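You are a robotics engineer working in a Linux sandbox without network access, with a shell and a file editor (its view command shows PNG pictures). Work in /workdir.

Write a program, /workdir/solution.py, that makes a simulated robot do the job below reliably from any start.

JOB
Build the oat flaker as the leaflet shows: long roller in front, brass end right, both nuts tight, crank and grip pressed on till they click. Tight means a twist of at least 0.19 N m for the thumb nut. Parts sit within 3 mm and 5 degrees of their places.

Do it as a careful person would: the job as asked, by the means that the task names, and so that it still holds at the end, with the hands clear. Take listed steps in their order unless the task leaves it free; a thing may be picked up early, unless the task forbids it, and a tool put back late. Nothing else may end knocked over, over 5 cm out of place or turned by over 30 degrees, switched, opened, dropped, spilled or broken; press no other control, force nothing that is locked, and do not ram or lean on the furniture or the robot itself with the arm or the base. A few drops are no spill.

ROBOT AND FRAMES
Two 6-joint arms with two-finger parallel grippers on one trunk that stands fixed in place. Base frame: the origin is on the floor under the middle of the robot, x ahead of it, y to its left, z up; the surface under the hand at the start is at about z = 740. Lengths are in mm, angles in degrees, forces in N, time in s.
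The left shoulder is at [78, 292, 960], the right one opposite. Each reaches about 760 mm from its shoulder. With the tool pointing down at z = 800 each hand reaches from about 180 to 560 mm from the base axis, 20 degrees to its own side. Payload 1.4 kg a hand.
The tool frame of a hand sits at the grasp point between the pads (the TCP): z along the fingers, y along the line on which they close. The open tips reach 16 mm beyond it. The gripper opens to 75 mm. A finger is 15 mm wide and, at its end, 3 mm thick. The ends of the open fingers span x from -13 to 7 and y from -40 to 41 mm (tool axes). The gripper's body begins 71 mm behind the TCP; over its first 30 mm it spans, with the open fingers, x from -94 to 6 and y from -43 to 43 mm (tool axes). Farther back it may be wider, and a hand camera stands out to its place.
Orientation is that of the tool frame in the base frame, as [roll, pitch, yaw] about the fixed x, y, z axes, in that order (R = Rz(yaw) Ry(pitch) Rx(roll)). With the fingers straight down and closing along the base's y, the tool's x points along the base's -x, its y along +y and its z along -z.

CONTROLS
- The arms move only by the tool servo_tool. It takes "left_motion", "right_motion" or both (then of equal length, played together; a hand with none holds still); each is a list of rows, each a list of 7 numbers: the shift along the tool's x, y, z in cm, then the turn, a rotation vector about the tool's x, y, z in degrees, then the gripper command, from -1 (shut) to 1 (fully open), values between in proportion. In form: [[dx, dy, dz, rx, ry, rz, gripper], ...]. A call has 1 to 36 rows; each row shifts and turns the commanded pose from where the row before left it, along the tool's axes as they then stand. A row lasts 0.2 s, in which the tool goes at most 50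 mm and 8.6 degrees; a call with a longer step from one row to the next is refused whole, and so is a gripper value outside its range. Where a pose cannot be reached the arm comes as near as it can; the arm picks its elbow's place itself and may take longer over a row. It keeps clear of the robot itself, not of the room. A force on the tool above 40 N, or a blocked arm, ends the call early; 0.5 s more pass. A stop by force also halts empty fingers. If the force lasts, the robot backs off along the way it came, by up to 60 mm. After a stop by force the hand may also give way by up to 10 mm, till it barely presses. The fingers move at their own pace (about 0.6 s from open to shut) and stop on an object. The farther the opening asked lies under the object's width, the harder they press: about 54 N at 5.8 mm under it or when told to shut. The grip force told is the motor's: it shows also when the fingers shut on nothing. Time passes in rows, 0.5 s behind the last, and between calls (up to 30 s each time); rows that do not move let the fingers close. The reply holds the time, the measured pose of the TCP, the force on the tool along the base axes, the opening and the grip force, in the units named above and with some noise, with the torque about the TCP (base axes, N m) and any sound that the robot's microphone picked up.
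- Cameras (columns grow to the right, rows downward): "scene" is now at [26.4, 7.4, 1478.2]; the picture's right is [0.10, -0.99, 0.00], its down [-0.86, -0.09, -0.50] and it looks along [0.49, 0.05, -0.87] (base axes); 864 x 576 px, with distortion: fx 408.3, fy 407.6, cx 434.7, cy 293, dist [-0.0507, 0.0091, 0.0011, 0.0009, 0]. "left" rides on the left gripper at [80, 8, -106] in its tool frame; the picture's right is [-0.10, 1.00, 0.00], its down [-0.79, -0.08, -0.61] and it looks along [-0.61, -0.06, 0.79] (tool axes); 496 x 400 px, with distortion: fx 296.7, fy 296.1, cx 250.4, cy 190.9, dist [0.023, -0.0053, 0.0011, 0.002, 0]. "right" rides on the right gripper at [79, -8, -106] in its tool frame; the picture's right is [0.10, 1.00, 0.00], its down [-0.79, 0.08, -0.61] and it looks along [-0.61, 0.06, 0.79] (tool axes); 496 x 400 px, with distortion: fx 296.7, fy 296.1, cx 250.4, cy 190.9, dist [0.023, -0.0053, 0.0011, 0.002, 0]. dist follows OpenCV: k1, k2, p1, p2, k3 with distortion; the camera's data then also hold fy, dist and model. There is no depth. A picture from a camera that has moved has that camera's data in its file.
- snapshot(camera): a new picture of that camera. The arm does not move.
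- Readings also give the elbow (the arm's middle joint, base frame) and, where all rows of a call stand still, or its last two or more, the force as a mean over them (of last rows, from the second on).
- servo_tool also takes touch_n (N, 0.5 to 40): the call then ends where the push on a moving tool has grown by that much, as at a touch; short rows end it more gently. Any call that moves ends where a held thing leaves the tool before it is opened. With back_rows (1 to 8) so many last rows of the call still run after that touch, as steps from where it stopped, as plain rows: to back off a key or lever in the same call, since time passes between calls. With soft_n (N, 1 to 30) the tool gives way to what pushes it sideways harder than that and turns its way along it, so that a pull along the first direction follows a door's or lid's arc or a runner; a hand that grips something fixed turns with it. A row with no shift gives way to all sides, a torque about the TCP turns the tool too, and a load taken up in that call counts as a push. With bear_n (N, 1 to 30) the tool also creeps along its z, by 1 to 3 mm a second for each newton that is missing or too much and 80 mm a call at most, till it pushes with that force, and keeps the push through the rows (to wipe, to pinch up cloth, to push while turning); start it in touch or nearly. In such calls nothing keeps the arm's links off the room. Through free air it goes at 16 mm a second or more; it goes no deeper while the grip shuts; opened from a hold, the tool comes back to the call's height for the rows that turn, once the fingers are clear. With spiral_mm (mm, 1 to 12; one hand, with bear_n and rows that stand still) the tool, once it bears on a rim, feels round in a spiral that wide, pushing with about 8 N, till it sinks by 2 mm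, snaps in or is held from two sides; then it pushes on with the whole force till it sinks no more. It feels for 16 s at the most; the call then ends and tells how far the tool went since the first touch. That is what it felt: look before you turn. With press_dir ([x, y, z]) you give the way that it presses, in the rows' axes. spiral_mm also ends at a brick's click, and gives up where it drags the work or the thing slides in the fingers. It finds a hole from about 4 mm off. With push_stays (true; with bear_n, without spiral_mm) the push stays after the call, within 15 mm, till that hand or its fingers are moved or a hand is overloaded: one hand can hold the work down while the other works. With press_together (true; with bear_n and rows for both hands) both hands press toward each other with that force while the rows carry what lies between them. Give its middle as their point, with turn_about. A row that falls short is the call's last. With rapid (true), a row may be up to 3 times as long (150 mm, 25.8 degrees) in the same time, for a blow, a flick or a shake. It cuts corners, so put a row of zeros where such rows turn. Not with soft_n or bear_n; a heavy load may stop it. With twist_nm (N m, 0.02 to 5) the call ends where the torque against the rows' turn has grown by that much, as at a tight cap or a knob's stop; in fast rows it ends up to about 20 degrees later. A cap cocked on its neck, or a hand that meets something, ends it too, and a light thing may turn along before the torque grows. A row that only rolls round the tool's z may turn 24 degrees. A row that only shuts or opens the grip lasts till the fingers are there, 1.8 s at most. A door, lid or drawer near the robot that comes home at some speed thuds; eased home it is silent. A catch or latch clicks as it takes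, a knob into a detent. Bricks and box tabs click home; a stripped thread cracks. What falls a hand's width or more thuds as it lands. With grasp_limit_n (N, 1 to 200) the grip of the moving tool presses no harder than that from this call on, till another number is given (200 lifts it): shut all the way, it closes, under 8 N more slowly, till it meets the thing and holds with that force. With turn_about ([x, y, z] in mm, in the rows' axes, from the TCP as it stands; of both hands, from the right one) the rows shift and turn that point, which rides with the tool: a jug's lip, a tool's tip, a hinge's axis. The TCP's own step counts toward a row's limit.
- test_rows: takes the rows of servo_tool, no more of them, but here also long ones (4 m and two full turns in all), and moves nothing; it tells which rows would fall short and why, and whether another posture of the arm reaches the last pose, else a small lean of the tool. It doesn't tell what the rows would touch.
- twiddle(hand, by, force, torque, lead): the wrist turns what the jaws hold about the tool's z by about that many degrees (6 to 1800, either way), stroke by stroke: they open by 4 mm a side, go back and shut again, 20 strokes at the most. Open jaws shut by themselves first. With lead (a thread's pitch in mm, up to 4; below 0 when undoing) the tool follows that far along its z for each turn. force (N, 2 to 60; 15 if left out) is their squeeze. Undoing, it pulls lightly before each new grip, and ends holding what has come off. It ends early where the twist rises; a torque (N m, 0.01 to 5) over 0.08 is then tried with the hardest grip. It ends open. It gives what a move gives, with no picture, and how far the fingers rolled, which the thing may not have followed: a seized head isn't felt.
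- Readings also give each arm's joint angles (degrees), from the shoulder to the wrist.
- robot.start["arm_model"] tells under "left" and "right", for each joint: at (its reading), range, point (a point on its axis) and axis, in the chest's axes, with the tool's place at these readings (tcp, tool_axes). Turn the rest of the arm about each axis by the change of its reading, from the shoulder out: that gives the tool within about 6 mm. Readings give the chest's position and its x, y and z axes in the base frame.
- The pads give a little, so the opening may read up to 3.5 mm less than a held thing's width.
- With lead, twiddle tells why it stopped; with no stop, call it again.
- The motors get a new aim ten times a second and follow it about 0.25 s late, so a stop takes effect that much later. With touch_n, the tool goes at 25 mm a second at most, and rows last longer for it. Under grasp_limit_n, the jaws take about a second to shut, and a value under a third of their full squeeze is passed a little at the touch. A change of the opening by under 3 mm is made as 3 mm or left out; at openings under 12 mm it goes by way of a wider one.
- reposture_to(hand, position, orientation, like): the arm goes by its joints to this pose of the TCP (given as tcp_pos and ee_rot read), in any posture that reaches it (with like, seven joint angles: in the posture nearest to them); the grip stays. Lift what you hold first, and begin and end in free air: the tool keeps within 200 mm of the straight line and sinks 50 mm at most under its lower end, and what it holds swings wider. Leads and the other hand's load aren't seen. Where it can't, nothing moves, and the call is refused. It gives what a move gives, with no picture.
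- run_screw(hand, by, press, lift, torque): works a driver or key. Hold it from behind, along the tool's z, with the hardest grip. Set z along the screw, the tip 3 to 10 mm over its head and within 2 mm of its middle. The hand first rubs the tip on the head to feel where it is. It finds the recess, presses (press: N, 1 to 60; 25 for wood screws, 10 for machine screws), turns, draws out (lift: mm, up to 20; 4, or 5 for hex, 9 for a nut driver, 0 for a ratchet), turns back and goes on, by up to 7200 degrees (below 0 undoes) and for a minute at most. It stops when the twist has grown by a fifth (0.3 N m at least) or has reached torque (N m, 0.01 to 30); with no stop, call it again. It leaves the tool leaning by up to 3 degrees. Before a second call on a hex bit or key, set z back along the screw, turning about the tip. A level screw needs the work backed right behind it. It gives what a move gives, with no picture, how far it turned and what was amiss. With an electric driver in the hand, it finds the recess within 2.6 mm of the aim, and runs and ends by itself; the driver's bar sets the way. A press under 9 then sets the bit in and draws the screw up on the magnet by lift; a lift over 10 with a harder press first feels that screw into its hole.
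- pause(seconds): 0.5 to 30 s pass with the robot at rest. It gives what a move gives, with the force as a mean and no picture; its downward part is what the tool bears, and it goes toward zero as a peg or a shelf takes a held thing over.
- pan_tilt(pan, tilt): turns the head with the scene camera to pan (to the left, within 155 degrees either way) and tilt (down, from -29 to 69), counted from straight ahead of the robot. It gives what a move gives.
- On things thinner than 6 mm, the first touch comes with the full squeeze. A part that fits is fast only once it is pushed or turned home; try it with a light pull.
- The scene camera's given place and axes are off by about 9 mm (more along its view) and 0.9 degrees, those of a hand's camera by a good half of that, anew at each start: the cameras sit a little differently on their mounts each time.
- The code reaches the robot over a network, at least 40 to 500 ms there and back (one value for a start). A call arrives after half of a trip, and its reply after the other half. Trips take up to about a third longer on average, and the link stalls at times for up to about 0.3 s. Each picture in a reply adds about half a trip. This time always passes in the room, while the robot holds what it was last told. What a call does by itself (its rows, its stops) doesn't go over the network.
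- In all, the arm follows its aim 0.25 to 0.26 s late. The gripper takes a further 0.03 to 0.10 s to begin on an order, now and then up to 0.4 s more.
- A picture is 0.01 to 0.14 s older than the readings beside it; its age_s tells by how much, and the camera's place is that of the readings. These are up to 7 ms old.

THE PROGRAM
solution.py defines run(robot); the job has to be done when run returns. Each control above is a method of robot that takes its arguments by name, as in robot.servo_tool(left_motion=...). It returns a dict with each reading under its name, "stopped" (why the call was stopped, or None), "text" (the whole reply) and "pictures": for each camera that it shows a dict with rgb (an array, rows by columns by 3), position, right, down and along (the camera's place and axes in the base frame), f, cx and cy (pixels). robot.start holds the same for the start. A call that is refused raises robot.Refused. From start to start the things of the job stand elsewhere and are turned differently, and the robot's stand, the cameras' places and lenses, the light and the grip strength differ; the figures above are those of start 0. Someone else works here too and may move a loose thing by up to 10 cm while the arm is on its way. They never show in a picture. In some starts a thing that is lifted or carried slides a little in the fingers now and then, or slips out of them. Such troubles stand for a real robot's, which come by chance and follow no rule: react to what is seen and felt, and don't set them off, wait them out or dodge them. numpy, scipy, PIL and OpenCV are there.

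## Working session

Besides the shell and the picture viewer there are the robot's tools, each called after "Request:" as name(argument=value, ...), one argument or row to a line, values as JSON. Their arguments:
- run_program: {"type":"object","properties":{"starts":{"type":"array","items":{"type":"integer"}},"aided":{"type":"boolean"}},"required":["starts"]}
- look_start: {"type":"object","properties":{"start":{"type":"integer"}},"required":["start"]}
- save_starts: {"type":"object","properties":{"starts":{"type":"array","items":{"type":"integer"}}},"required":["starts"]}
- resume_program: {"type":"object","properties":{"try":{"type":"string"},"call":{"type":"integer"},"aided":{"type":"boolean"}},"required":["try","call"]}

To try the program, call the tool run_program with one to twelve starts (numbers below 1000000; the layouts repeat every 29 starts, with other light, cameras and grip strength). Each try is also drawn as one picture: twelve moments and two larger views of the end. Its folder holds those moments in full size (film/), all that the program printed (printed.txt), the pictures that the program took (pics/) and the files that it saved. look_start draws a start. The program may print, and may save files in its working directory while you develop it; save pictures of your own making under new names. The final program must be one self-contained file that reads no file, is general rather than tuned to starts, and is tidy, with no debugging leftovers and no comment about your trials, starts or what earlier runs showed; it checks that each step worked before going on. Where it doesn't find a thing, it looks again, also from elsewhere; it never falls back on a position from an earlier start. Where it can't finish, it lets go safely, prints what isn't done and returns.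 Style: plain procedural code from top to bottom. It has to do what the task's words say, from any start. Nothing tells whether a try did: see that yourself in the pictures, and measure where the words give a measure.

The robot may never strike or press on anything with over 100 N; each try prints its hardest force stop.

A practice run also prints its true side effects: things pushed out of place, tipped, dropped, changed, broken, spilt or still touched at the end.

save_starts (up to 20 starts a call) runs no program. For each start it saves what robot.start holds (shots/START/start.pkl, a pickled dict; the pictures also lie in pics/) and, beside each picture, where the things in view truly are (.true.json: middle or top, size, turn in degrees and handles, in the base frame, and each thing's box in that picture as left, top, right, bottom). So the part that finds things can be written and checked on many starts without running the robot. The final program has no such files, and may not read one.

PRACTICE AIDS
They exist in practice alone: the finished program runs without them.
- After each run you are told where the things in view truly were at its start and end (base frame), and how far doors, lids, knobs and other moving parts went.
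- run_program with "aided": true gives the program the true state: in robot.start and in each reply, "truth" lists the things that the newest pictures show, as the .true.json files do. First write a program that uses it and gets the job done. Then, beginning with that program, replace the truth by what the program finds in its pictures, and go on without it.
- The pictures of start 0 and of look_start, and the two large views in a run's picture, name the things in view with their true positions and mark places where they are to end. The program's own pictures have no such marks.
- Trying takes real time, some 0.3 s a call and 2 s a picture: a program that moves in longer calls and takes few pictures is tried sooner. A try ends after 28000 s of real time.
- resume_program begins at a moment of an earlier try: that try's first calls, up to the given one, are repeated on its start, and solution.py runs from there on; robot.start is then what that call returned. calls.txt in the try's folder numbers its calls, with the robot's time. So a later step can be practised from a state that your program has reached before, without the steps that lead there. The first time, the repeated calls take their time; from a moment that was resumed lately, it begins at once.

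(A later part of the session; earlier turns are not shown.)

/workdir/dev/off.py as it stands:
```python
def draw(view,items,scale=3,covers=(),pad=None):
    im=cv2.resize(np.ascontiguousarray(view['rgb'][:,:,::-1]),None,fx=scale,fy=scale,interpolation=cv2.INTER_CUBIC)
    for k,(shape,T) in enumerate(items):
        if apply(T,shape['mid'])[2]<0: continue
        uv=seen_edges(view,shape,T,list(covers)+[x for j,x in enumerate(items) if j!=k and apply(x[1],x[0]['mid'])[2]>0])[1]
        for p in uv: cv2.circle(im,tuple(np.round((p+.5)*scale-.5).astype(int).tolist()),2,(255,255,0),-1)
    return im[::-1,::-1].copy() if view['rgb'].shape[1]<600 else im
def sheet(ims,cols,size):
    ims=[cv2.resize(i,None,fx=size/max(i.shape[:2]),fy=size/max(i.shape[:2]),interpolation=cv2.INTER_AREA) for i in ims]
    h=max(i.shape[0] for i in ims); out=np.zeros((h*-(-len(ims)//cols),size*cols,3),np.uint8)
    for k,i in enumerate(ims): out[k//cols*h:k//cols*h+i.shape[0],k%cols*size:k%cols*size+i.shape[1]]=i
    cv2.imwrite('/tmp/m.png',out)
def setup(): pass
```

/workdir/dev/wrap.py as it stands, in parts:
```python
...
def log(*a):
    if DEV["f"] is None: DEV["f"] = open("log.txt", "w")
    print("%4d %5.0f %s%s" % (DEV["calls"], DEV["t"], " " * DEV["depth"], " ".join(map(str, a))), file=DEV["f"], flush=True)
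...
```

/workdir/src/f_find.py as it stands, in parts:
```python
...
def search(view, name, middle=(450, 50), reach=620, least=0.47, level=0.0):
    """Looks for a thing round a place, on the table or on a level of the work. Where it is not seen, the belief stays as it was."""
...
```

```bash
cd /workdir && sed -n 175,325p runs/025_start133/log.txt | grep -v "confirm\|set_opening" | sed 's/  */ /g' | cut -c1-210
```

```text
 95 253 haul ([right side-1 h65]) ([618. 107. 740.],[594. 101. 740.],[570. 94. 740.],[547. 88. 740.])
 96 255 HAUL right pull 2.0 lag 14.2 off [-13.9 -3. -5.4] F [11.9 7.9 -9.5]
 97 256 HAUL right pull 5.5 lag 12.1 off [-11.7 -3. -4.4] F [11.8 6.4 -8.6]
 98 257 HAUL right pull 8.6 lag 8.4 off [-8.1 -2.3 -3.8] F [10.7 3. -7.4]
 99 259 HAUL right pull 10.7 lag 8.3 off [-8. -2. -3.5] F [13.8 6.4 -7.2]
 100 260 HAUL right pull 12.7 lag 7.8 off [-7.4 -2.6 -2.3] F [15.3 6.3 -0.2]
 101 262 HAUL right pull 14.7 lag 1.2 off [-0.9 -1.2 -1.7] F [13.2 2.9 0.4]
 105 266 track base True m0.68/q0.73/L2619/s15 m0.69/q0.73/L2618/s11 moved [ 3.6 5.5 1.5 0.1 -0.1 8. ]
 106 273 travel right [ 220. -520. 1010.] None -> 
 106 273 move_aside (bearing 4)
 106 273 common_grasp {..} {..} -> ([left g111 open41 cost0.3 way[-23. -1. 39.]],[left g111 open41 cost0.6 way[-22. 0. 39.]]) 
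 106 273 stopover bearing 4 {..} () False -> ([left g111 open41 cost0.3 way[-23. -1. 39.]],[left g111 open41 cost0.6 way[-22. 0. 39.]]) 
 106 273 take bearing 4 [left g111 open41 cost0.3 way[-23. -1. 39.]] [ 0. 0. 25.]
 106 273 reach_for bearing 4 [left g111 open41 cost0.3 way[-23. -1. 39.]] [ 0. -5. 20.]
 107 279 travel left [452. 182. 799.] 41.2 -> 
 107 279 is_in_place left bearing 4
 108 279 track bearing 4 True m0.67/q0.67/L582/s2 m0.71/q0.71/L586/s0 moved [ 0.1 -0.5 -0.2 0. 0. -0. ]
 108 279 is_in_place -> True 
 110 286 is_in_place left bearing 4
 111 286 track bearing 4 True m0.66/q0.66/L630/s1 m0.66/q0.66/L629/s1 moved [-0.2 0.1 0.1 -0. -0. 0. ]
 111 286 is_in_place -> True 
 116 294 track bearing 4 True m0.70/q0.70/L615/s0 m0.68/q0.70/L614/s5 moved [-0. 0.3 0.4 0.3 -0.1 -0. ]
 116 294 set_down bearing 4 [left g111 open41 cost0.6 way[-22. 0. 39.]]
 117 300 travel left [579. 328. 785.] -> 
 118 300 track bearing 4 True m0.68/q0.68/L614/s0 m0.62/q0.64/L613/s5 moved [ 0. 0.1 -0.1 -0.3 -0.1 -0.1]
 123 314 is_in_place left bearing 4
 124 314 track bearing 4 True m0.71/q0.71/L541/s1 m0.71/q0.71/L541/s0 moved [-1.4 -1.2 -0.1 0. -0.1 -0.3]
 124 314 is_in_place -> True 
 124 314 move_aside -> True (3s)
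 124 314 move_aside ()
 124 314 move_aside -> False 
 124 314 refresh 
 125 318 travel left [ 220. 520. 1010.] None -> 
 126 318 hunt 
 126 318 plan_slide ([554. 92. 740.],[529. 85. 740.],[504. 78. 740.],[480. 71. 740.]) -> (([left side1 h105],[right side-1 h85]),9) 
 126 318 slide_base ([left side1 h105],[right side-1 h85]) ([554. 92. 740.],[529. 85. 740.],[504. 78. 740.],[480. 71. 740.])
 127 325 travel left [576. 132. 911.] 24.0 -> 
 127 325 is_in_place left base
 128 325 track base True m0.75/q0.76/L1427/s5 m0.75/q0.76/L1433/s4 moved [ 0.2 -0.8 1.6 -0.2 -0.1 -0.1]
 128 325 MARK base 0.40 0.07
 128 325 is_in_place -> True 
 133 343 travel right [473. 54. 848.] 24.0 -> 
 133 343 is_in_place right base
 134 343 track base True m0.72/q0.76/L1605/s2 m0.72/q0.76/L1604/s0 moved [0.2 1.1 0.2 0.1 0.1 0. ]
 134 343 MARK base 0.85 0.14
 134 343 is_in_place -> True 
 137 352 haul ([left side1 h105],[right side-1 h85]) ([554. 92. 740.],[529. 85. 740.],[504. 78. 740.],[480. 71. 740.])
 138 354 HAUL left pull 2.0 lag 4.5 off [-2.1 -9. -0.8] F [ 8.5 0.5 -3.4] right pull 2.0 lag 7.3 off [-6.7 -3.3 -5.8] F [ 5.9 4.3 -8.8]
 139 356 HAUL left pull 3.1 lag 3.0 off [-1.8 -4.7 -0.7] F [11. 0.7 -4.4] right pull 3.8 lag 5.3 off [-5.4 -0.5 -5.6] F [ 7.6 5.1 -9.3]
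 140 357 HAUL left pull 3.9 lag 2.6 off [-1.7 -3.4 -0.1] F [-1.6 3.1 -5.8] right pull 5.2 lag 4.6 off [-4.8 0. -4.7] F [ 6.3 3. -5. ]
 141 359 HAUL left pull 4.5 lag 3.4 off [-2.5 -3.5 -0.8] F [14.4 0.1 -6.6] right pull 6.3 lag 5.2 off [-5.3 -0.5 -4.8] F [ 7.5 1.9 -6.5]
 142 360 HAUL left pull 5.3 lag 3.0 off [-3. -0.7 -1.3] F [ 9.8 0.4 -4.8] right pull 7.6 lag 4.0 off [-4.1 0.1 -4.5] F [ 5.6 1.3 -3.4]
 143 362 HAUL left pull 6.1 lag 0.0 off [ 1.7 -6. -0.5] F [ 5.9 2.8 -4.5] right pull 8.6 lag 1.5 off [-1.1 -1.5 -3.4] F [ 5.8 1.8 -3.4]
 144 364 HAUL left pull 6.1 lag 5.3 off [-3. -6.2 -2.3] F [-1.8 8.6 -6.8] right pull 9.0 lag 4.6 off [-5.5 3.4 -6.3] F [ 2.9 -11. -5. ]
 145 365 HAUL left pull 7.4 lag 0.3 off [-6.2 -0.5 -2.6] F [ 0.7 9.2 -7.1] right pull 10.1 lag 6.1 off [-6.5 6. -7. ] F [ -1.7 -13.2 -3.4]
 146 367 HAUL left pull 7.5 lag -2.6 off [ 1. 2.7 -0.6] F [-0.1 8.1 -7. ] right pull 11.7 lag -6.1 off [ 1.3 -6.1 -6.8] F [ -0.4 -11.3 -5.1]
 150 372 track base True m0.39/q0.75/L2089/s3 m0.39/q0.75/L2089/s2 moved [ 1.9 0.6 -0. 0.1 -0.6 -0.4]
 152 384 travel right [ 220. -520. 1010.] None -> 
 155 388 track base True m0.71/q0.73/L1539/s6 m0.72/q0.73/L1541/s4 moved [ 1. 1.5 1. 0. -0.4 0. ]
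 156 393 travel left [ 220. 520. 1010.] None -> 
 156 393 move_aside ()
 156 393 move_aside -> False 
 156 393 refresh 
 157 393 hunt 
 157 393 plan_slide ([405. 53. 740.],[405. 50. 740.],[405. 50. 740.],[405. 50. 740.]) -> (([left side-1 h65],[right side1 h105]),7) 
 157 393 slide_base ([left side-1 h65],[right side1 h105]) ([405. 53. 740.],[405. 50. 740.],[405. 50. 740.],[405. 50. 740.])
 158 402 travel left [326. 77. 837.] 24.0 -> 
 158 402 is_in_place left base
 159 402 track base True m0.64/q0.70/L2812/s3 m0.65/q0.70/L2813/s2 moved [-0.1 -1.2 0.8 -0.2 -0.2 -0.3]
 159 402 MARK base 0.77 0.18
 159 402 is_in_place -> True 
 163 416 travel right [448. 8. 877.] 24.0 -> 
 163 416 is_in_place right base
 164 416 track base True m0.76/q0.77/L1416/s3 m0.77/q0.77/L1412/s2 moved [ 0.4 -0.7 0.8 0.2 -0. 0.3]
 164 416 MARK base 0.82 0.40
 164 416 is_in_place -> True 
 167 426 haul ([left side-1 h65],[right side1 h105]) ([405. 53. 740.],[405. 50. 740.],[405. 50. 740.],[405. 50. 740.])
 168 427 HAUL left pull 2.0 lag 6.2 off [ 0. 6.5 -1.9] F [-2.5 -4.1 -4.7] right pull 2.0 lag 11.6 off [ -3.2 -11.2 -4. ] F [ 5.9 8. -7. ]
 169 429 HAUL left pull 3.6 lag 5.8 off [ 0.8 5.9 -1.8] F [-1.9 -6.6 -6.1] right pull 4.9 lag 9.8 off [-2.1 -9.6 -3.7] F [ 3.8 9. -8. ]
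 170 430 HAUL left pull 5.0 lag 16.5 off [ 8.6 14.1 -1.9] F [-8.2 -9. -5.9] right pull 7.4 lag 11.8 off [ -1.6 -12.5 -3.3] F [ 7.5 12.1 -7.5]
 171 432 HAUL left pull 9.1 lag 14.9 off [ 8.7 12.3 -1.3] F [-10. -12.8 -3.4] right pull 10.3 lag 9.2 off [ 0.5 -10.6 -2.4] F [ 9.8 14.4 -1.6]
 172 433 HAUL left pull 12.9 lag 14.3 off [ 8.8 11.6 -1.1] F [-10.3 -14.4 -4.4] right pull 12.6 lag 7.5 off [ 1.4 -9.2 -2. ] F [ 6. 14.3 -2.6]
 173 434 HAUL left pull 16.5 lag 12.5 off [ 8.7 9.6 -1.1] F [-11.8 -17.6 -4.7] right pull 14.5 lag 6.6 off [ 2.2 -8.6 -1.6] F [ 8.2 16.5 -0.3]
 174 436 HAUL left pull 19.6 lag 11.7 off [ 8.4 8.8 -0.8] F [-14.8 -21.1 -1.2] right pull 16.2 lag 5.7 off [ 2.7 -7.8 -1.2] F [ 5.3 16.5 -2.3]
 175 437 HAUL left pull 22.0 lag 22.4 off [15.4 16.2 -1.7] F [-26.8 -16.6 0.4] right pull 17.6 lag 10.5 off [ 0.1 -14.1 -1.7] F [15.1 20.1 -4. ]
 176 439 HAUL left pull 22.0 lag 22.6 off [15.6 16.3 -1.5] F [-27.7 -16.4 1.2] right pull 20.2 lag 9.4 off [ 0.7 -13.1 -1.2] F [16.1 23. -3.8]
 177 440 HAUL left pull 22.0 lag 22.7 off [15.7 16.4 -1.5] F [-27. -17.3 0.9] right pull 22.0 lag 8.7 off [ 1.3 -12.7 -0.9] F [14.9 22.5 -3.2]
 178 441 HAUL left pull 22.0 lag 22.7 off [15.7 16.4 -1.5] F [-26.5 -16.3 0.7] right pull 22.0 lag 8.7 off [ 1.3 -12.7 -0.9] F [15.8 22.7 -3. ]
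 179 443 HAUL left pull 22.0 lag 22.7 off [15.7 16.4 -1.5] F [-27. -16.7 0.8] right pull 22.0 lag 8.7 off [ 1.3 -12.7 -0.9] F [14.9 22.2 -3. ]
 180 444 CALL servo_tool {} | left joints allow a turn about the tool's z of: [120.0, -120.0] right joints allow a turn about the tool's z of: [170.0, -70.0] stops so far: 1, the hardest at 42 N stopped in row 
 180 444 MISHAP stopped in row 5 (left hand): the force on the tool passed its limit at 42 N (the readings are from after the stop); the commanded pose is now the measured one
 180 444 recover 
 184 453 refresh 
 185 460 travel left [ 220. 520. 1010.] None -> 
 186 465 travel right [ 220. -520. 1010.] None -> 
 187 465 hunt 
 187 465 ==== STEP 0 base
 187 465 move_aside ()
 187 465 move_aside -> False 
 187 465 refresh 
 188 465 hunt 
 188 465 plan_slide ([391. 45. 740.],[405. 50. 740.],[405. 50. 740.],[405. 50. 740.]) -> (([left side-1 h65],[right side1 h85]),7) 
 188 465 slide_base ([left side-1 h65],[right side1 h85]) ([391. 45. 740.],[405. 50. 740.],[405. 50. 740.],[405. 50. 740.])
 189 472 travel left [324. 90. 837.] 24.0 -> 
 189 472 is_in_place left base
 190 472 track base True m0.68/q0.70/L2914/s8 m0.68/q0.70/L2914/s7 moved [-0.9 -2.3 0.9 0.1 -1.1 1.4]
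 190 472 MARK base 0.71 0.12
 190 472 is_in_place -> True 
 194 487 travel right [415. -13. 848.] 24.0 -> 
 194 487 is_in_place right base
 195 487 track base True m0.74/q0.74/L1700/s3 m0.74/q0.74/L1691/s1 moved [0.3 0.3 0.1 0.2 0. 0.5]
 195 487 MARK base 0.81 0.40
 195 487 is_in_place -> True 
 198 496 haul ([left side-1 h65],[right side1 h85]) ([391. 45. 740.],[405. 50. 740.],[405. 50. 740.],[405. 50. 740.])
 199 498 HAUL left pull 2.0 lag 11.9 off [11.4 3.4 -1.6] F [-12.3 3.2 0.5] right pull 2.0 lag 11.4 off [10.7 4. -3.9] F [-16.7 -12. -2. ]
 200 499 HAUL left pull 5.0 lag 7.2 off [ 6.7 2.5 -2.8] F [-8. -1. -3.6] right pull 4.9 lag 2.7 off [ 3.3 -1.2 -4.8] F [-8. -3.6 -3.6]
 201 501 HAUL left pull 6.8 lag 14.4 off [12.4 9.8 -1.2] F [-10.1 -9. -1. ] right pull 5.5 lag 7.3 off [ 2. -9.3 -3.3] F [ 3.8 8.2 -12.6]
 202 502 HAUL left pull 10.4 lag 13.3 off [11.8 8.9 -1.1] F [-12.1 -12.8 -4.5] right pull 7.4 lag 6.8 off [ 2. -8.7 -2.5] F [ 3.9 10.2 -8.1]
 203 504 HAUL left pull 13.7 lag 12.4 off [11.3 8.1 -0.9] F [-12.4 -14.3 -4.4] right pull 9.1 lag 6.5 off [ 2.1 -8.4 -2.1] F [ 6.1 12.6 -7.9]
 204 505 HAUL left pull 16.8 lag 11.1 off [10.5 7. -0.7] F [-15.2 -16.3 -1.7] right pull 10.7 lag 6.1 off [ 2.4 -8.1 -1.7] F [ 6.9 14.9 -8.8]
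 205 506 HAUL left pull 19.6 lag 10.3 off [10.3 6.3 -0.8] F [-16.7 -17.5 -2.1] right pull 12.2 lag 5.8 off [ 2.7 -7.9 -1.4] F [ 4.3 12.7 -1.4]
 206 508 HAUL left pull 22.0 lag 22.0 off [17.9 13.6 -1.4] F [-25.4 -18. -1. ] right pull 13.6 lag 8.9 off [ 0.5 -12.3 -1.7] F [12.8 19.3 -7.6]
 207 509 HAUL left pull 22.0 lag 22.3 off [18.1 13.8 -1.4] F [-25.7 -17.6 -0.8] right pull 15.9 lag 8.2 off [ 1.5 -12.1 -0.7] F [13.1 20. -5.7]
 208 511 HAUL left pull 22.0 lag 22.3 off [18.1 13.8 -1.4] F [-25.7 -17.9 -0.9] right pull 17.9 lag 7.2 off [ 2.5 -11.7 0.1] F [14.1 20.3 -5.3]
 209 512 HAUL left pull 22.0 lag 22.4 off [18.2 13.9 -1.4] F [-26.8 -17.9 -0.7] right pull 19.7 lag 4.9 off [ 4.4 -10.4 2.4] F [15.2 21.8 -5.1]
 210 513 HAUL left pull 22.0 lag 22.6 off [18.4 13.9 -1.4] F [-27.8 -17.5 -0.3] right pull 20.9 lag 3.7 off [ 5.3 -9.6 2.6] F [15.9 22.3 -4.5]
 211 515 CALL servo_tool {} | left joints allow a turn about the tool's z of: [100.0, -140.0] right joints allow a turn about the tool's z of: [140.0, -100.0] stops so far: 2, the hardest at 42 N stopped in row
 211 515 MISHAP stopped in row 4 (left hand): the force on the tool passed its limit at 40 N (the readings are from after the stop); the commanded pose is now the measured one
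 211 515 recover 
 215 524 refresh 
 216 528 travel left [ 220. 520. 1010.] None -> 
```

View /workdir/runs/025_start133/film.png

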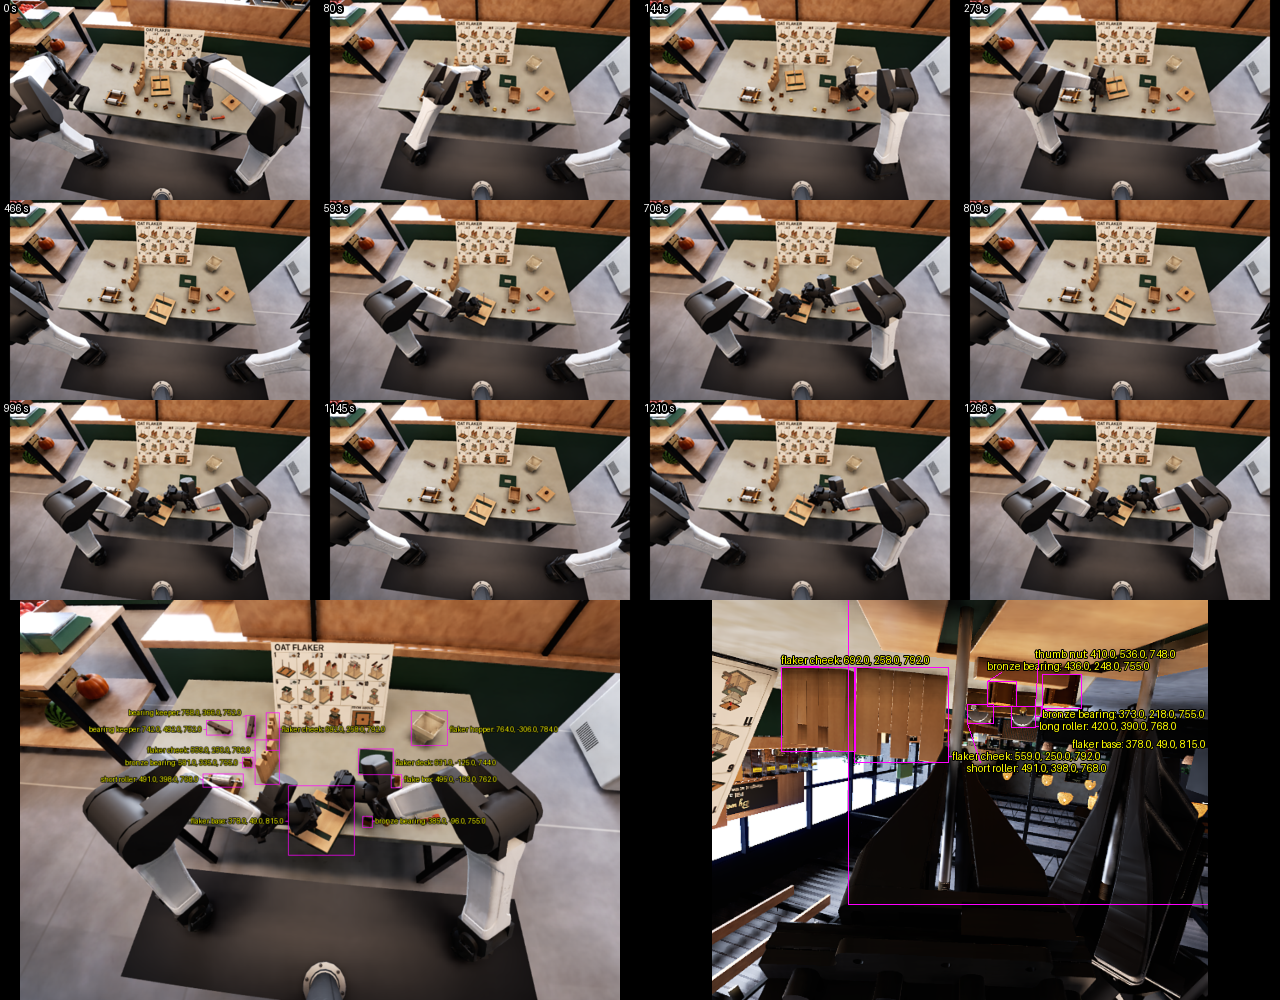

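```bash
cd /workdir && awk '/==== STEP 16/{f=1} f' runs/025_start139/log.txt | head -125 | grep -v "confirm" | sed 's/  */ /g' | cut -c1-200
```

```text
 885 2267 ==== STEP 16 hopper
 885 2267 fetch hopper [407. 49. 872.] [ 0. 0. 28.]
 885 2267 common_grasp {..} {..} -> 
 885 2267 move_aside (hopper) ([left g476 open19 cost0.7 way[-11. -0. 44.]],[left g1076 open19 cost0.8 way[-0. 12. 43.]],[left g472 open19 cost0.4 way[-22. -0. 39.]],[left g1072 open19 cost0.5 way[-0.
 885 2267 stopover hopper {..} ([left g476 open19 cost0.7 way[-11. -0. 44.]],[left g1076 open19 cost0.8 way[-0. 12. 43.]],[left g472 open19 cost0.4 way[-22. -0. 39.]],[left g1072 open19 cost0.5 way[-0
 885 2267 move_aside -> False 
 885 2267 examine hopper
 885 2267 look_at right [ 785. -184. 784.] 267.0 -60.0
 886 2272 travel right [ 617. -131. 838.] 75 -> 
 887 2272 look_at -> 
 887 2272 search hopper [ 785. -184. 784.] 35 -> q0.75 c0.89 m0.71 
 887 2272 common_grasp {..} {..} -> 
 887 2272 move_aside (hopper) ([left g476 open19 cost0.7 way[-11. -0. 44.]],[left g1076 open19 cost0.8 way[-0. 12. 43.]],[left g472 open19 cost0.4 way[-22. -0. 39.]],[left g1072 open19 cost0.5 way[-0.
 887 2272 stopover hopper {..} ([left g476 open19 cost0.7 way[-11. -0. 44.]],[left g1076 open19 cost0.8 way[-0. 12. 43.]],[left g472 open19 cost0.4 way[-22. -0. 39.]],[left g1072 open19 cost0.5 way[-0
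 887 2272 move_aside -> False 
 887 2272 hand_over hopper ([left g476 open19 cost0.7 way[-11. -0. 44.]],[left g1076 open19 cost0.8 way[-0. 12. 43.]],[left g472 open19 cost0.4 way[-22. -0. 39.]],[left g1072 open19 cost0.5 way[-0. 23
 887 2272 meeting hopper {..} ([left g476 open19 cost0.7 way[-11. -0. 44.]],[left g1076 open19 cost0.8 way[-0. 12. 43.]],[left g472 open19 cost0.4 way[-22. -0. 39.]],[left g1072 open19 cost0.5 way[-0.
 887 2272 common_grasp {..} {..} -> 
 887 2272 move_aside (hopper) ([left g476 open19 cost0.7 way[-11. -0. 44.]],[left g1076 open19 cost0.8 way[-0. 12. 43.]],[left g472 open19 cost0.4 way[-22. -0. 39.]],[left g1072 open19 cost0.5 way[-0.
 887 2272 stopover hopper {..} ([left g476 open19 cost0.7 way[-11. -0. 44.]],[left g1076 open19 cost0.8 way[-0. 12. 43.]],[left g472 open19 cost0.4 way[-22. -0. 39.]],[left g1072 open19 cost0.5 way[-0
 887 2272 move_aside -> False 
 887 2272 hand_over hopper ([left g476 open19 cost0.7 way[-11. -0. 44.]],[left g1076 open19 cost0.8 way[-0. 12. 43.]],[left g472 open19 cost0.4 way[-22. -0. 39.]],[left g1072 open19 cost0.5 way[-0. 23
 887 2272 meeting hopper {..} ([left g476 open19 cost0.7 way[-11. -0. 44.]],[left g1076 open19 cost0.8 way[-0. 12. 43.]],[left g472 open19 cost0.4 way[-22. -0. 39.]],[left g1072 open19 cost0.5 way[-0.
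 887 2272 move_aside (hopper)
 887 2272 stopover hopper {..} () True -> 
 887 2272 move_aside -> False 
 887 2272 uncover hopper
 887 2272 clear {..} [ 785. -184. 740.] hopper
 887 2272 move_aside (box)
 887 2272 common_grasp {..} {..} -> ([right g350 open20 cost0.3 way[-19. -11. 39.]],[right g350 open20 cost0.5 way[-11. 19. 39.]]) 
 887 2272 stopover box {..} () False -> ([right g350 open20 cost0.3 way[-19. -11. 39.]],[right g350 open20 cost0.5 way[-11. 19. 39.]]) 
 887 2272 take box [right g350 open20 cost0.3 way[-19. -11. 39.]] [ 0. 0. 25.]
 887 2272 reach_for box [right g350 open20 cost0.3 way[-19. -11. 39.]] [-33. -4. 32.]
 888 2278 travel right [ 528. -190. 831.] 19.9 -> 
 888 2278 is_in_place right box
 889 2278 track box True m0.64/q0.65/L1483/s0 m0.64/q0.64/L1483/s0 moved [ 0.5 0.1 -0.2 0. 0. 0. ]
 889 2278 is_in_place -> True 
 891 2286 is_in_place right box
 892 2286 track box True m0.64/q0.65/L1710/s5 m0.65/q0.65/L1722/s0 moved [-1.3 0.2 0. -0. -0.1 0. ]
 892 2286 is_in_place -> True 
 894 2291 set_opening right 0 -> 
 897 2294 track box True m0.61/q0.61/L1830/s0 m0.60/q0.61/L1826/s5 moved [ 0.1 0.1 0.2 -0.3 -0. -0.4]
 897 2294 set_down box [right g350 open20 cost0.5 way[-11. 19. 39.]]
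 898 2301 travel right [ 444. -494. 798.] -> 
 899 2301 track box True m0.62/q0.62/L1834/s0 m0.60/q0.62/L1835/s5 moved [ 0.1 -0.1 0.1 0. -0. -0.1]
 902 2309 set_opening right 19.9 -> 
 903 2312 is_in_place right box
 904 2312 track box True m0.70/q0.72/L1533/s5 m0.71/q0.72/L1533/s4 moved [-0.7 -0.8 1.4 0.3 -0.3 -0.3]
 904 2312 is_in_place -> True 
 904 2312 move_aside -> True (2s)
 904 2312 clear -> 1 (2s)
 904 2312 uncover -> True (2s)
 904 2312 common_grasp {..} {..} -> 
 904 2312 move_aside (hopper) ([left g476 open19 cost0.7 way[-11. -0. 44.]],[left g1076 open19 cost0.8 way[-0. 12. 43.]],[left g472 open19 cost0.4 way[-22. -0. 39.]],[left g1072 open19 cost0.5 way[-0.
 904 2312 common_grasp {..} {..} -> ([right g218 open19 cost3.5 way[-25. -11. 36.]],[right g218 open19 cost4.0 way[-0. -2. 45.]]) 
 904 2312 common_grasp {..} {..} -> ([right g218 open19 cost3.5 way[-25. -11. 36.]],[right g218 open19 cost4.0 way[-0. -2. 45.]]) 
 904 2312 common_grasp {..} {..} -> ([right g218 open19 cost3.5 way[-25. -11. 36.]],[right g218 open19 cost4.0 way[ 1. -2. 45.]]) 
 904 2312 common_grasp {..} {..} -> ([right g218 open19 cost3.5 way[-25. -11. 36.]],[right g218 open19 cost4.3 way[ 1. -2. 45.]]) 
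 904 2312 stopover hopper {..} ([left g476 open19 cost0.7 way[-11. -0. 44.]],[left g1076 open19 cost0.8 way[-0. 12. 43.]],[left g472 open19 cost0.4 way[-22. -0. 39.]],[left g1072 open19 cost0.5 way[-0
 904 2312 take hopper [right g218 open19 cost3.5 way[-25. -11. 36.]] [ 0. 0. 25.]
 904 2312 reach_for hopper [right g218 open19 cost3.5 way[-25. -11. 36.]] [ 46. -12. 88.]
 905 2318 travel right [ 751. -147. 864.] 19.0 -> 
 905 2318 is_in_place right hopper
 906 2318 track hopper True m0.74/q0.75/L965/s2 m0.75/q0.75/L965/s2 moved [ 0.5 0.5 -1. 0. -0.2 0.1]
 906 2318 is_in_place -> True 
 908 2325 is_in_place right hopper
 909 2325 track hopper True m0.68/q0.72/L853/s13 m0.72/q0.73/L857/s2 moved [-2.1 0.2 -0. -0.1 -0. -0.3]
 909 2325 is_in_place -> True 
 912 2334 set_opening right 0 -> 
 915 2337 track hopper True m0.69/q0.71/L1469/s8 m0.67/q0.71/L1470/s14 moved [ 1.5 -0.7 4.4 -0.9 -0.5 0.8]
 915 2337 set_down hopper [right g218 open19 cost4.3 way[ 1. -2. 45.]]
 916 2343 travel right [ 517. -183. 797.] -> 
 917 2343 track hopper True m0.55/q0.55/L1462/s0 m0.54/q0.55/L1467/s4 moved [ 0.1 0.2 -0. 0.3 -0. 0. ]
 921 2354 set_opening right 19.0 -> 
 922 2358 is_in_place right hopper
 923 2358 track hopper True m0.66/q0.69/L946/s12 m0.67/q0.69/L946/s9 moved [-2.4 3.4 -3.1 0.4 0.3 0.2]
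 923 2358 is_in_place -> True 
 923 2358 move_aside -> True 
 923 2358 common_grasp {..} {..} -> ([right g467 open19 cost0.6 way[-9. 16. 41.]],[right g467 open19 cost0.9 way[-32. -1. 32.]]) 
 923 2358 take hopper [right g467 open19 cost0.6 way[-9. 16. 41.]] [ 0. 0. 25.]
 923 2358 reach_for hopper [right g467 open19 cost0.6 way[-9. 16. 41.]] [46. 9. 90.]
 924 2361 travel right [ 508. -160. 857.] 19.0 -> 
 924 2361 is_in_place right hopper
 925 2361 track hopper True m0.53/q0.56/L1611/s11 m0.56/q0.57/L1611/s4 moved [-0.9 0.3 1.9 0.4 -0. -0. ]
 925 2361 is_in_place -> True 
 927 2369 is_in_place right hopper
 928 2369 track hopper True m0.53/q0.54/L1907/s4 m0.54/q0.55/L1907/s2 moved [ 0.6 0.7 -0.4 0.1 -0.1 0. ]
 928 2369 is_in_place -> True 
 931 2378 set_opening right 0 -> 
 934 2381 track hopper True m0.55/q0.56/L1827/s3 m0.68/q0.70/L1716/s6 moved [ 0.3 13.7 -7.1 9.8 -0.1 0. ]
 934 2381 fetch -> (hopper,[right g467 open19 cost0.9 way[-32. -1. 32.]]) (8s)
 934 2381 insert <hopper>
 935 2389 travel right [396. 96. 996.] -> 
 936 2389 track hopper True m0.79/q0.80/L1708/s3 m0.74/q0.76/L1729/s5 moved [ 0.2 1.2 0.2 -0.2 -0.2 -0. ]
 936 2389 track deck False m0.11/q0.35/L71/s0 m0.13/q0.42/L70/s0 moved [ 0. 0. 0. 0. 0. -0.]
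 937 2389 track hopper False m0.00/q0.00/L0/s0 m0.00/q0.00/L0/s0 moved [ 0. 0. 0. 0. -0. -0.]
 937 2389 track base True m0.60/q0.60/L319/s1 m0.60/q0.60/L310/s0 moved [-0.5 0.3 0. -0. 0. -0. ]
 937 2389 inspect <hopper> -> True off [ 1.3 -3.7 31.1] rot [2.1 0.4 0.1] F [-1. -2. -1.] 
 938 2394 slide_in <hopper>
 938 2394 line_up <hopper> 10.5
 940 2397 track hopper True m0.80/q0.80/L1715/s0 m0.74/q0.76/L1726/s5 moved [ 0.2 0.4 0. -0. -0.1 0.1]
 940 2397 track nut 2 False m0.32/q0.42/L169/s1 m0.33/q0.45/L173/s1 moved [ 0. 0. 0. 0. -0. -0.]
 941 2397 track hopper False m0.00/q0.00/L0/s0 m0.00/q0.00/L0/s0 moved [ 0. 0. 0. -0. 0. 0.]
 941 2397 track base True m0.61/q0.62/L329/s0 m0.61/q0.61/L327/s0 moved [-0.1 0.1 0. -0. 0. 0.1]
 941 2397 inspect <hopper> -> True off [ 0.3 -1. 9.6] rot [-0.1 0. 0.1] F [ 0. 2. -0.] 
 941 2397 line_up -> off [ 0.3 -1. 9.6] rot [-0.1 0. 0.1] F [ 0. 2. -0.] 
 941 2397 slide_on <hopper>
 942 2401 lead <hopper> 9..2 -> off [ 0.5 -0.3 1.8] rot [-0.2 0.1 0. ] F [2. 4. 1.] 
 943 2403 lead <hopper> 1..-2 -> off [ 0.3 -0.4 -0.2] rot [-0.1 0.2 0.1] F [1. 4. 1.] 
 944 2404 slide_on -> True off [ 0.4 -0.3 -0.3] rot [-0.1 0.2 0.1] F [-0. 1. -1.] 
 944 2404 slide_in -> off [ 0.4 -0.3 -0.3] rot [-0.1 0.2 0.1] F [-0. 1. -1.] 
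 944 2404 insert -> off [ 0.4 -0.3 -0.3] rot [-0.1 0.2 0.1] F [-0. 1. -1.] 
 944 2404 let_go <hopper>
 945 2406 set_opening right 19.0 -> 
 946 2408 check_seated right hopper [0. 0. 1.] [0. 0. 1.]
 947 2408 track nut 2 True m0.42/q0.56/L135/s0 m0.42/q0.56/L135/s0 moved [0. 0. 0.1 0.1 0. 0. ]
 947 2408 find_among hopper deck ([0. 0. 1.],[0. 0. 4.],[0. 0. 7.],[ 0. 0. 13.]) 1..0 -> False 
 947 2408 look_at right [407. 50. 916.] 250 0
 948 2413 CALL servo_tool {} | right joints allow a turn about the tool's z of: [120.0, -120.0] heard: thud
 948 2413 travel right [329. -38. 919.] 75 -> 
 949 2413 look_at -> 
 949 2413 track deck True m0.81/q0.82/L531/s5 m0.82/q0.82/L535/s1 moved [ 1.4 1.2 -0.1 0. 0.1 0.1]
```

View /workdir/runs/025_start139/film.png

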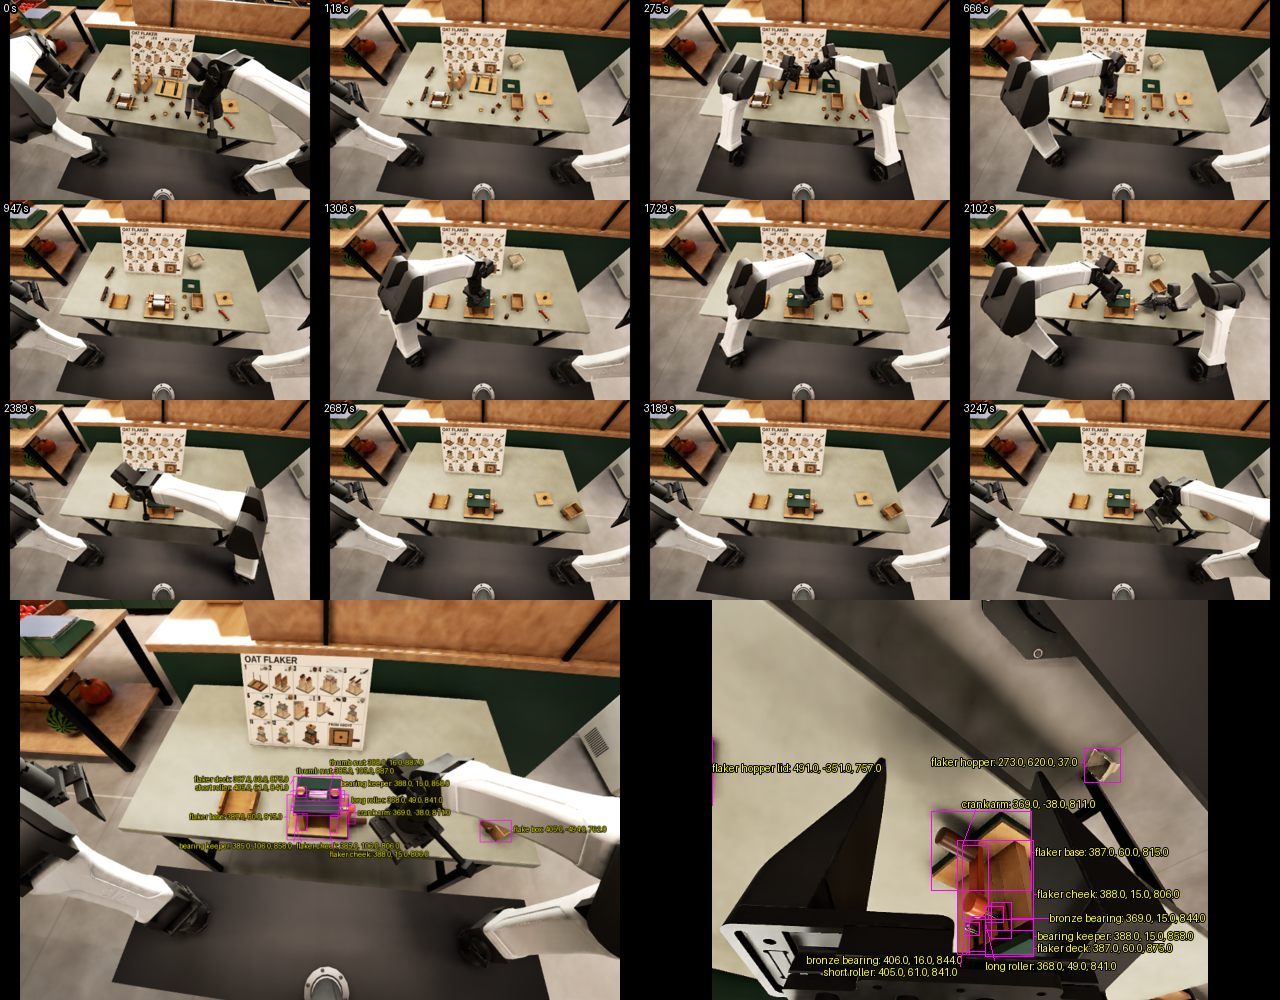

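```bash
cd /workdir && export OMP_NUM_THREADS=1 OPENBLAS_NUM_THREADS=1; cat /tmp/c.py; cp /tmp/c.py dev/c.py; python3 /tmp/c.py 025_start139 right 929 950; cat dev/base.py; cat dev/stage.py; sed -n 1572,1590p runs/025_start139/log.txt | sed 's/  */ /g' | cut -c1-170
```

```text
exec(open('/workdir/dev/base.py').read())
def records(f):
    out=[]
    with open(f,'rb') as h:
        while True:
            try: out.append(pickle.load(h))
            except Exception: return out
run,h,a,b=sys.argv[1],sys.argv[2],int(sys.argv[3]),int(sys.argv[4])
for c in records('/workdir/runs/%s/calls.pkl'%run):
    if a<=c[0]<=b:
        T=reading_in(c[3],h); print(c[0],len(c[2].get(h+'_motion',[])),T[:3,3],'aim-read',(c[4][h]-T)[:3,3],joints_for(h,c[4][h])-joints_for(h,T),'F',c[3][h+'_ft_force'],c[3][h+'_grip_width'],'q',joints_for(h,T).round())
929 14 [ 509.6 -173.2  790.4] aim-read [-7.87 -2.43 -7.88] [-0.06  0.96 -0.18  1.65 -0.9  -0.06] F [7.2, 3.1, -2.0] 19.2 q [ 29.  55.  62.  66.  23. -94.]
930 11 [ 508.2 -174.4  788. ] aim-read [-7.2  -1.64 -5.83] [-0.01  0.92 -0.61  2.09 -0.89 -0.01] F [-0.1, -0.1, -0.2] 19.2 q [ 29.  55.  63.  65.  23. -94.]
931 3 [ 508.2 -174.5  788.5] aim-read [-7.2  -1.54 -6.33] [-0.    0.89 -0.43  1.84 -0.9  -0.04] F [-1.7, -1.0, 0.4] 2.2 q [ 29.  55.  62.  65.  23. -94.]
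932 5 [ 504.2 -176.8  807.8] aim-read [-3.07  0.51 -0.79] [-0.03  0.61 -1.3   2.11 -0.9   0.02] F [1.1, 1.2, -2.0] 2.2 q [ 29.  52.  62.  69.  23. -94.]
933 2 [ 509.1 -174.   815.5] aim-read [-4.01 -0.12 -2.92] [-0.04  0.61 -0.78  1.66 -0.89 -0.05] F [5.2, 3.1, -1.3] 2.2 q [ 29.  52.  61.  70.  23. -93.]
935 30 [379.5  95.4 989.2] aim-read [ 4.08  0.36 -1.47] [-0.91  1.84 -3.61  3.31 -1.76  0.52] F [-0.9, -1.8, -1.2] 2.2 q [62. 31. 59. 56. 45. 43.]
938 13 [388.   98.1 970.5] aim-read [ 1.95 -1.1   0.85] [-0.82  1.16 -3.12  3.39 -1.94  0.47] F [0.2, 2.0, -0.4] 2.2 q [61. 34. 58. 56. 43. 43.]
939 11 [385.9  97.3 968.5] aim-read [ 2.18 -1.23  1.23] [-0.84  1.01 -2.89  3.18 -1.87  0.54] F [0.0, 1.7, -0.4] 2.2 q [61. 34. 59. 56. 43. 43.]
942 11 [386.4  96.7 960.2] aim-read [ 2.38 -0.24  0.65] [-0.74  1.25 -3.1   3.19 -1.65  0.52] F [2.3, 4.4, 1.1] 2.2 q [61. 34. 61. 54. 42. 43.]
943 6 [386.1  96.8 958.2] aim-read [ 2.72 -0.23 -0.86] [-0.78  1.43 -3.1   3.18 -1.67  0.59] F [0.8, 3.5, 0.8] 2.2 q [61. 34. 61. 53. 42. 43.]
944 3 [386.2  96.7 958.1] aim-read [ 2.21 -0.69  1.14] [-0.82  1.09 -3.03  3.31 -1.89  0.53] F [-0.5, 0.8, -0.7] 2.2 q [61. 34. 61. 53. 42. 43.]
945 3 [386.9  96.2 958.2] aim-read [ 1.51 -0.19  1.04] [-0.74  0.99 -2.83  3.1  -1.97  0.44] F [0.7, 0.2, 0.1] 19.2 q [61. 34. 61. 53. 43. 43.]
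946 6 [355.8  93.9 988. ] aim-read [ 0.91 -0.36  3.7 ] [-0.73  0.87 -3.14  3.31 -2.01  0.46] F [0.2, -1.1, -1.3] 19.2 q [64. 30. 59. 62. 45. 47.]
948 17 [319.8 -33.6 909.7] aim-read [-2.44 -0.85 -2.02] [-0.66  0.7  -1.53  2.96 -1.77  0.38] F [-0.7, 0.5, 1.0] 74.6 q [ 46.  -4. 123.  13.  -0.  -2.]
950 17 [ 214.3 -499.   999.1] aim-read [ 1.61 -2.57  8.8 ] [ 1.17  1.97 -3.95  3.22  2.22  1.21] F [0.1, 1.9, -1.3] 74.6 q [-52.   7.  79.  96.  -3. -14.]
import pickle,sys,time,glob,json,os
for f in sorted(glob.glob('/workdir/src/[a-y]_*.py')): exec(compile(open(f).read(),f,'exec'))
from scipy.spatial.transform import Rotation
np.set_printoptions(precision=2,suppress=True,linewidth=200)
def pose(r,h):
    T=shift(*r[h+'_tcp_pos']); T[:3,:3]=Rotation.from_euler('xyz',r[h+'_ee_rot'],degrees=True).as_matrix(); return T
src=open('/workdir/dev/off.py').read(); exec(src[src.index('def draw'):src.index('def setup')])
def load(run,tag='end'):
    s=pickle.load(open('/workdir/runs/%s/state_%s.pkl'%(run,tag),'rb')); arms.clear(); things.clear(); arms.update(s['arms']); things.update(s['things']); belief.update(s['belief'])
def tw(T):
    d=untwist(T); return np.r_[d[:3],np.degrees(d[3:])]
# offline harness: stage(run, call) -> view, record ; all things get fixed poses in the room
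__name__='x'; exec(open('/workdir/dev/ov.py').read())
log=lambda *a:None
_R={}
def recs(run):
    if run not in _R: _R[run]={r['call']:r for r in records('/workdir/runs/%s/looks.pkl'%run)}
    return _R[run]
def stage(run,call,poses_from=None):
    R=recs(run); r=R[min(R,key=lambda c:abs(c-call))]; v=picture_of(run,r); h=r['rides']
    arms.clear(); things.clear(); white=belief.get('white',{}); belief.update(cov=np.zeros((0,0)),white=white,phantoms=[],reserved=[])
    add_thing('scene',None); put('scene',None,r['cam'],spread(.01,.01))
    for n,(k,T,p) in r['things'].items():
        if k: add_thing(n,k); put(n,None,r['cam']@T,spread(.3,.2)); things[n]['found']=True
    v.update(rides='scene',mount=EYE,shades=[(s,inv(r['mount'])@U) for s,U in own_shades(h,r['width'][h])] if h!='scene' else [])
    return v,r
 950 2418 look_at left [407. 50. 916.] 250 0
 951 2422 travel left [316. 124. 919.] 75 -> 
 952 2422 look_at -> 
 952 2422 track deck True m0.79/q0.80/L488/s3 m0.81/q0.81/L485/s2 moved [ 0.9 -0.3 0.6 0.1 -0.1 -0.2]
 952 2422 confirm cheek1:0.70 base:0.76 cheek2:0.79 bearing2:0.68 keeper1:0.71 bearing1:0.76 long:0.48 nut2:0.50 grip:0.79 keeper2:0.52
 952 2422 find_among hopper deck ([0. 0. 1.],[0. 0. 4.],[0. 0. 7.],[ 0. 0. 13.]) 1..0 -> False 
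 953 2427 travel left [ 220. 520. 1010.] None -> 
 953 2427 look_at right [407. 50. 916.] 250 -45
 954 2433 travel right [294. 42. 950.] 75 -> 
 955 2433 look_at -> 
 955 2433 track deck True m0.58/q0.81/L458/s0 m0.58/q0.81/L461/s0 moved [-0.2 -0.1 -0.2 0. 0. 0. ]
 955 2433 confirm base:0.51 cheek2:0.77 crank:0.61 cheek1:0.72 long:0.64 grip:0.62 nut1:0.61 bearing4:0.69 nut2:0.56 keeper2:0.34 keeper1:0.40
 955 2433 find_among hopper deck ([0. 0. 1.],[0. 0. 4.],[0. 0. 7.],[ 0. 0. 13.]) 1..0 -> False 
 955 2433 find_among hopper deck ([ -1. -23. 38.]) 2..0 0.5 -> False 
 955 2433 find_among hopper deck ([ -1. -23. 38.]) 2..0 0.5 -> False 
 955 2433 find_among hopper deck ([ -1. -23. 38.]) 2..0 0.5 -> False 
 955 2433 find_among hopper deck ([ -1. -23. 38.]) 2..0 0.5 -> True 
 955 2433 MISHAP the hopper does not sit in its place
 955 2433 recover 
```

```bash
cd /workdir && cat > dev/blind.py <<'E'
# which cameras saw part / work in each inspect
import glob,re,sys,collections
st=collections.defaultdict(lambda: collections.Counter())
for f in sorted(glob.glob('runs/%s_*/log.txt'%sys.argv[1])):
    L=open(f).read().split('\n'); seq=collections.defaultdict(str)
    for i,l in enumerate(L):
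        m=re.search(r' inspect <([a-z]+)( \d)?>',l)
        if not m: continue
        j=i-1; tr=[]
        while ' track ' in L[j] or ' confirm ' in L[j]: tr.append(L[j]); j-=1
        tr=tr[::-1]; calls=sorted({int(t.split()[0]) for t in tr}); name=m.group(1)+(m.group(2) or '')
        code=''
        for c in calls:
            T=[t for t in tr if int(t.split()[0])==c]
            h=any('track %s True'%name in t for t in T); w=any(' True ' in t and 'track %s '%name not in t for t in T)
            code+='B' if h and w else 'h' if h else 'w' if w else '-'
        seq[name]+=code+' '; st[m.group(1)][code]+=1
    print(f[5:17],{k:v for k,v in seq.items() if set(v.split())!={'B'}})
for k,v in st.items(): print(k,dict(v))
E
python3 dev/blind.py "02[45]" | cut -c1-260
```

```text
024_start107 {}
024_start108 {}
024_start109 {'short': 'B B B B wB ', 'hopper': 'hB B B B B B B '}
024_start110 {'hopper': 'hw B B hw B '}
024_start112 {}
024_start113 {}
024_start87/ {}
024_start88/ {'long': 'B h B B B '}
024_start93/ {'short': 'B B B B wB ', 'long': 'h B B B ', 'hopper': 'hw B '}
024_start96/ {}
024_start98/ {'lid': 'B h B B '}
024_start99/ {'long': 'B h B B B ', 'hopper': 'hB B B hB B '}
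025_start118 {}
025_start121 {}
025_start123 {}
025_start128 {}
025_start129 {}
025_start131 {}
025_start133 {}
025_start134 {}
025_start138 {}
025_start139 {'hopper': 'hw hw '}
025_start143 {'long': 'B h h '}
025_start144 {}
cheek {'B': 164}
bearing {'B': 318}
short {'B': 84, 'wB': 2}
long {'B': 81, 'h': 5}
keeper {'B': 146}
deck {'B': 95}
nut {'B': 142}
crank {'B': 85}
grip {'B': 172}
hopper {'B': 61, 'hB': 3, 'hw': 5}
lid {'B': 70, 'h': 1}
box {'B': 133}
```

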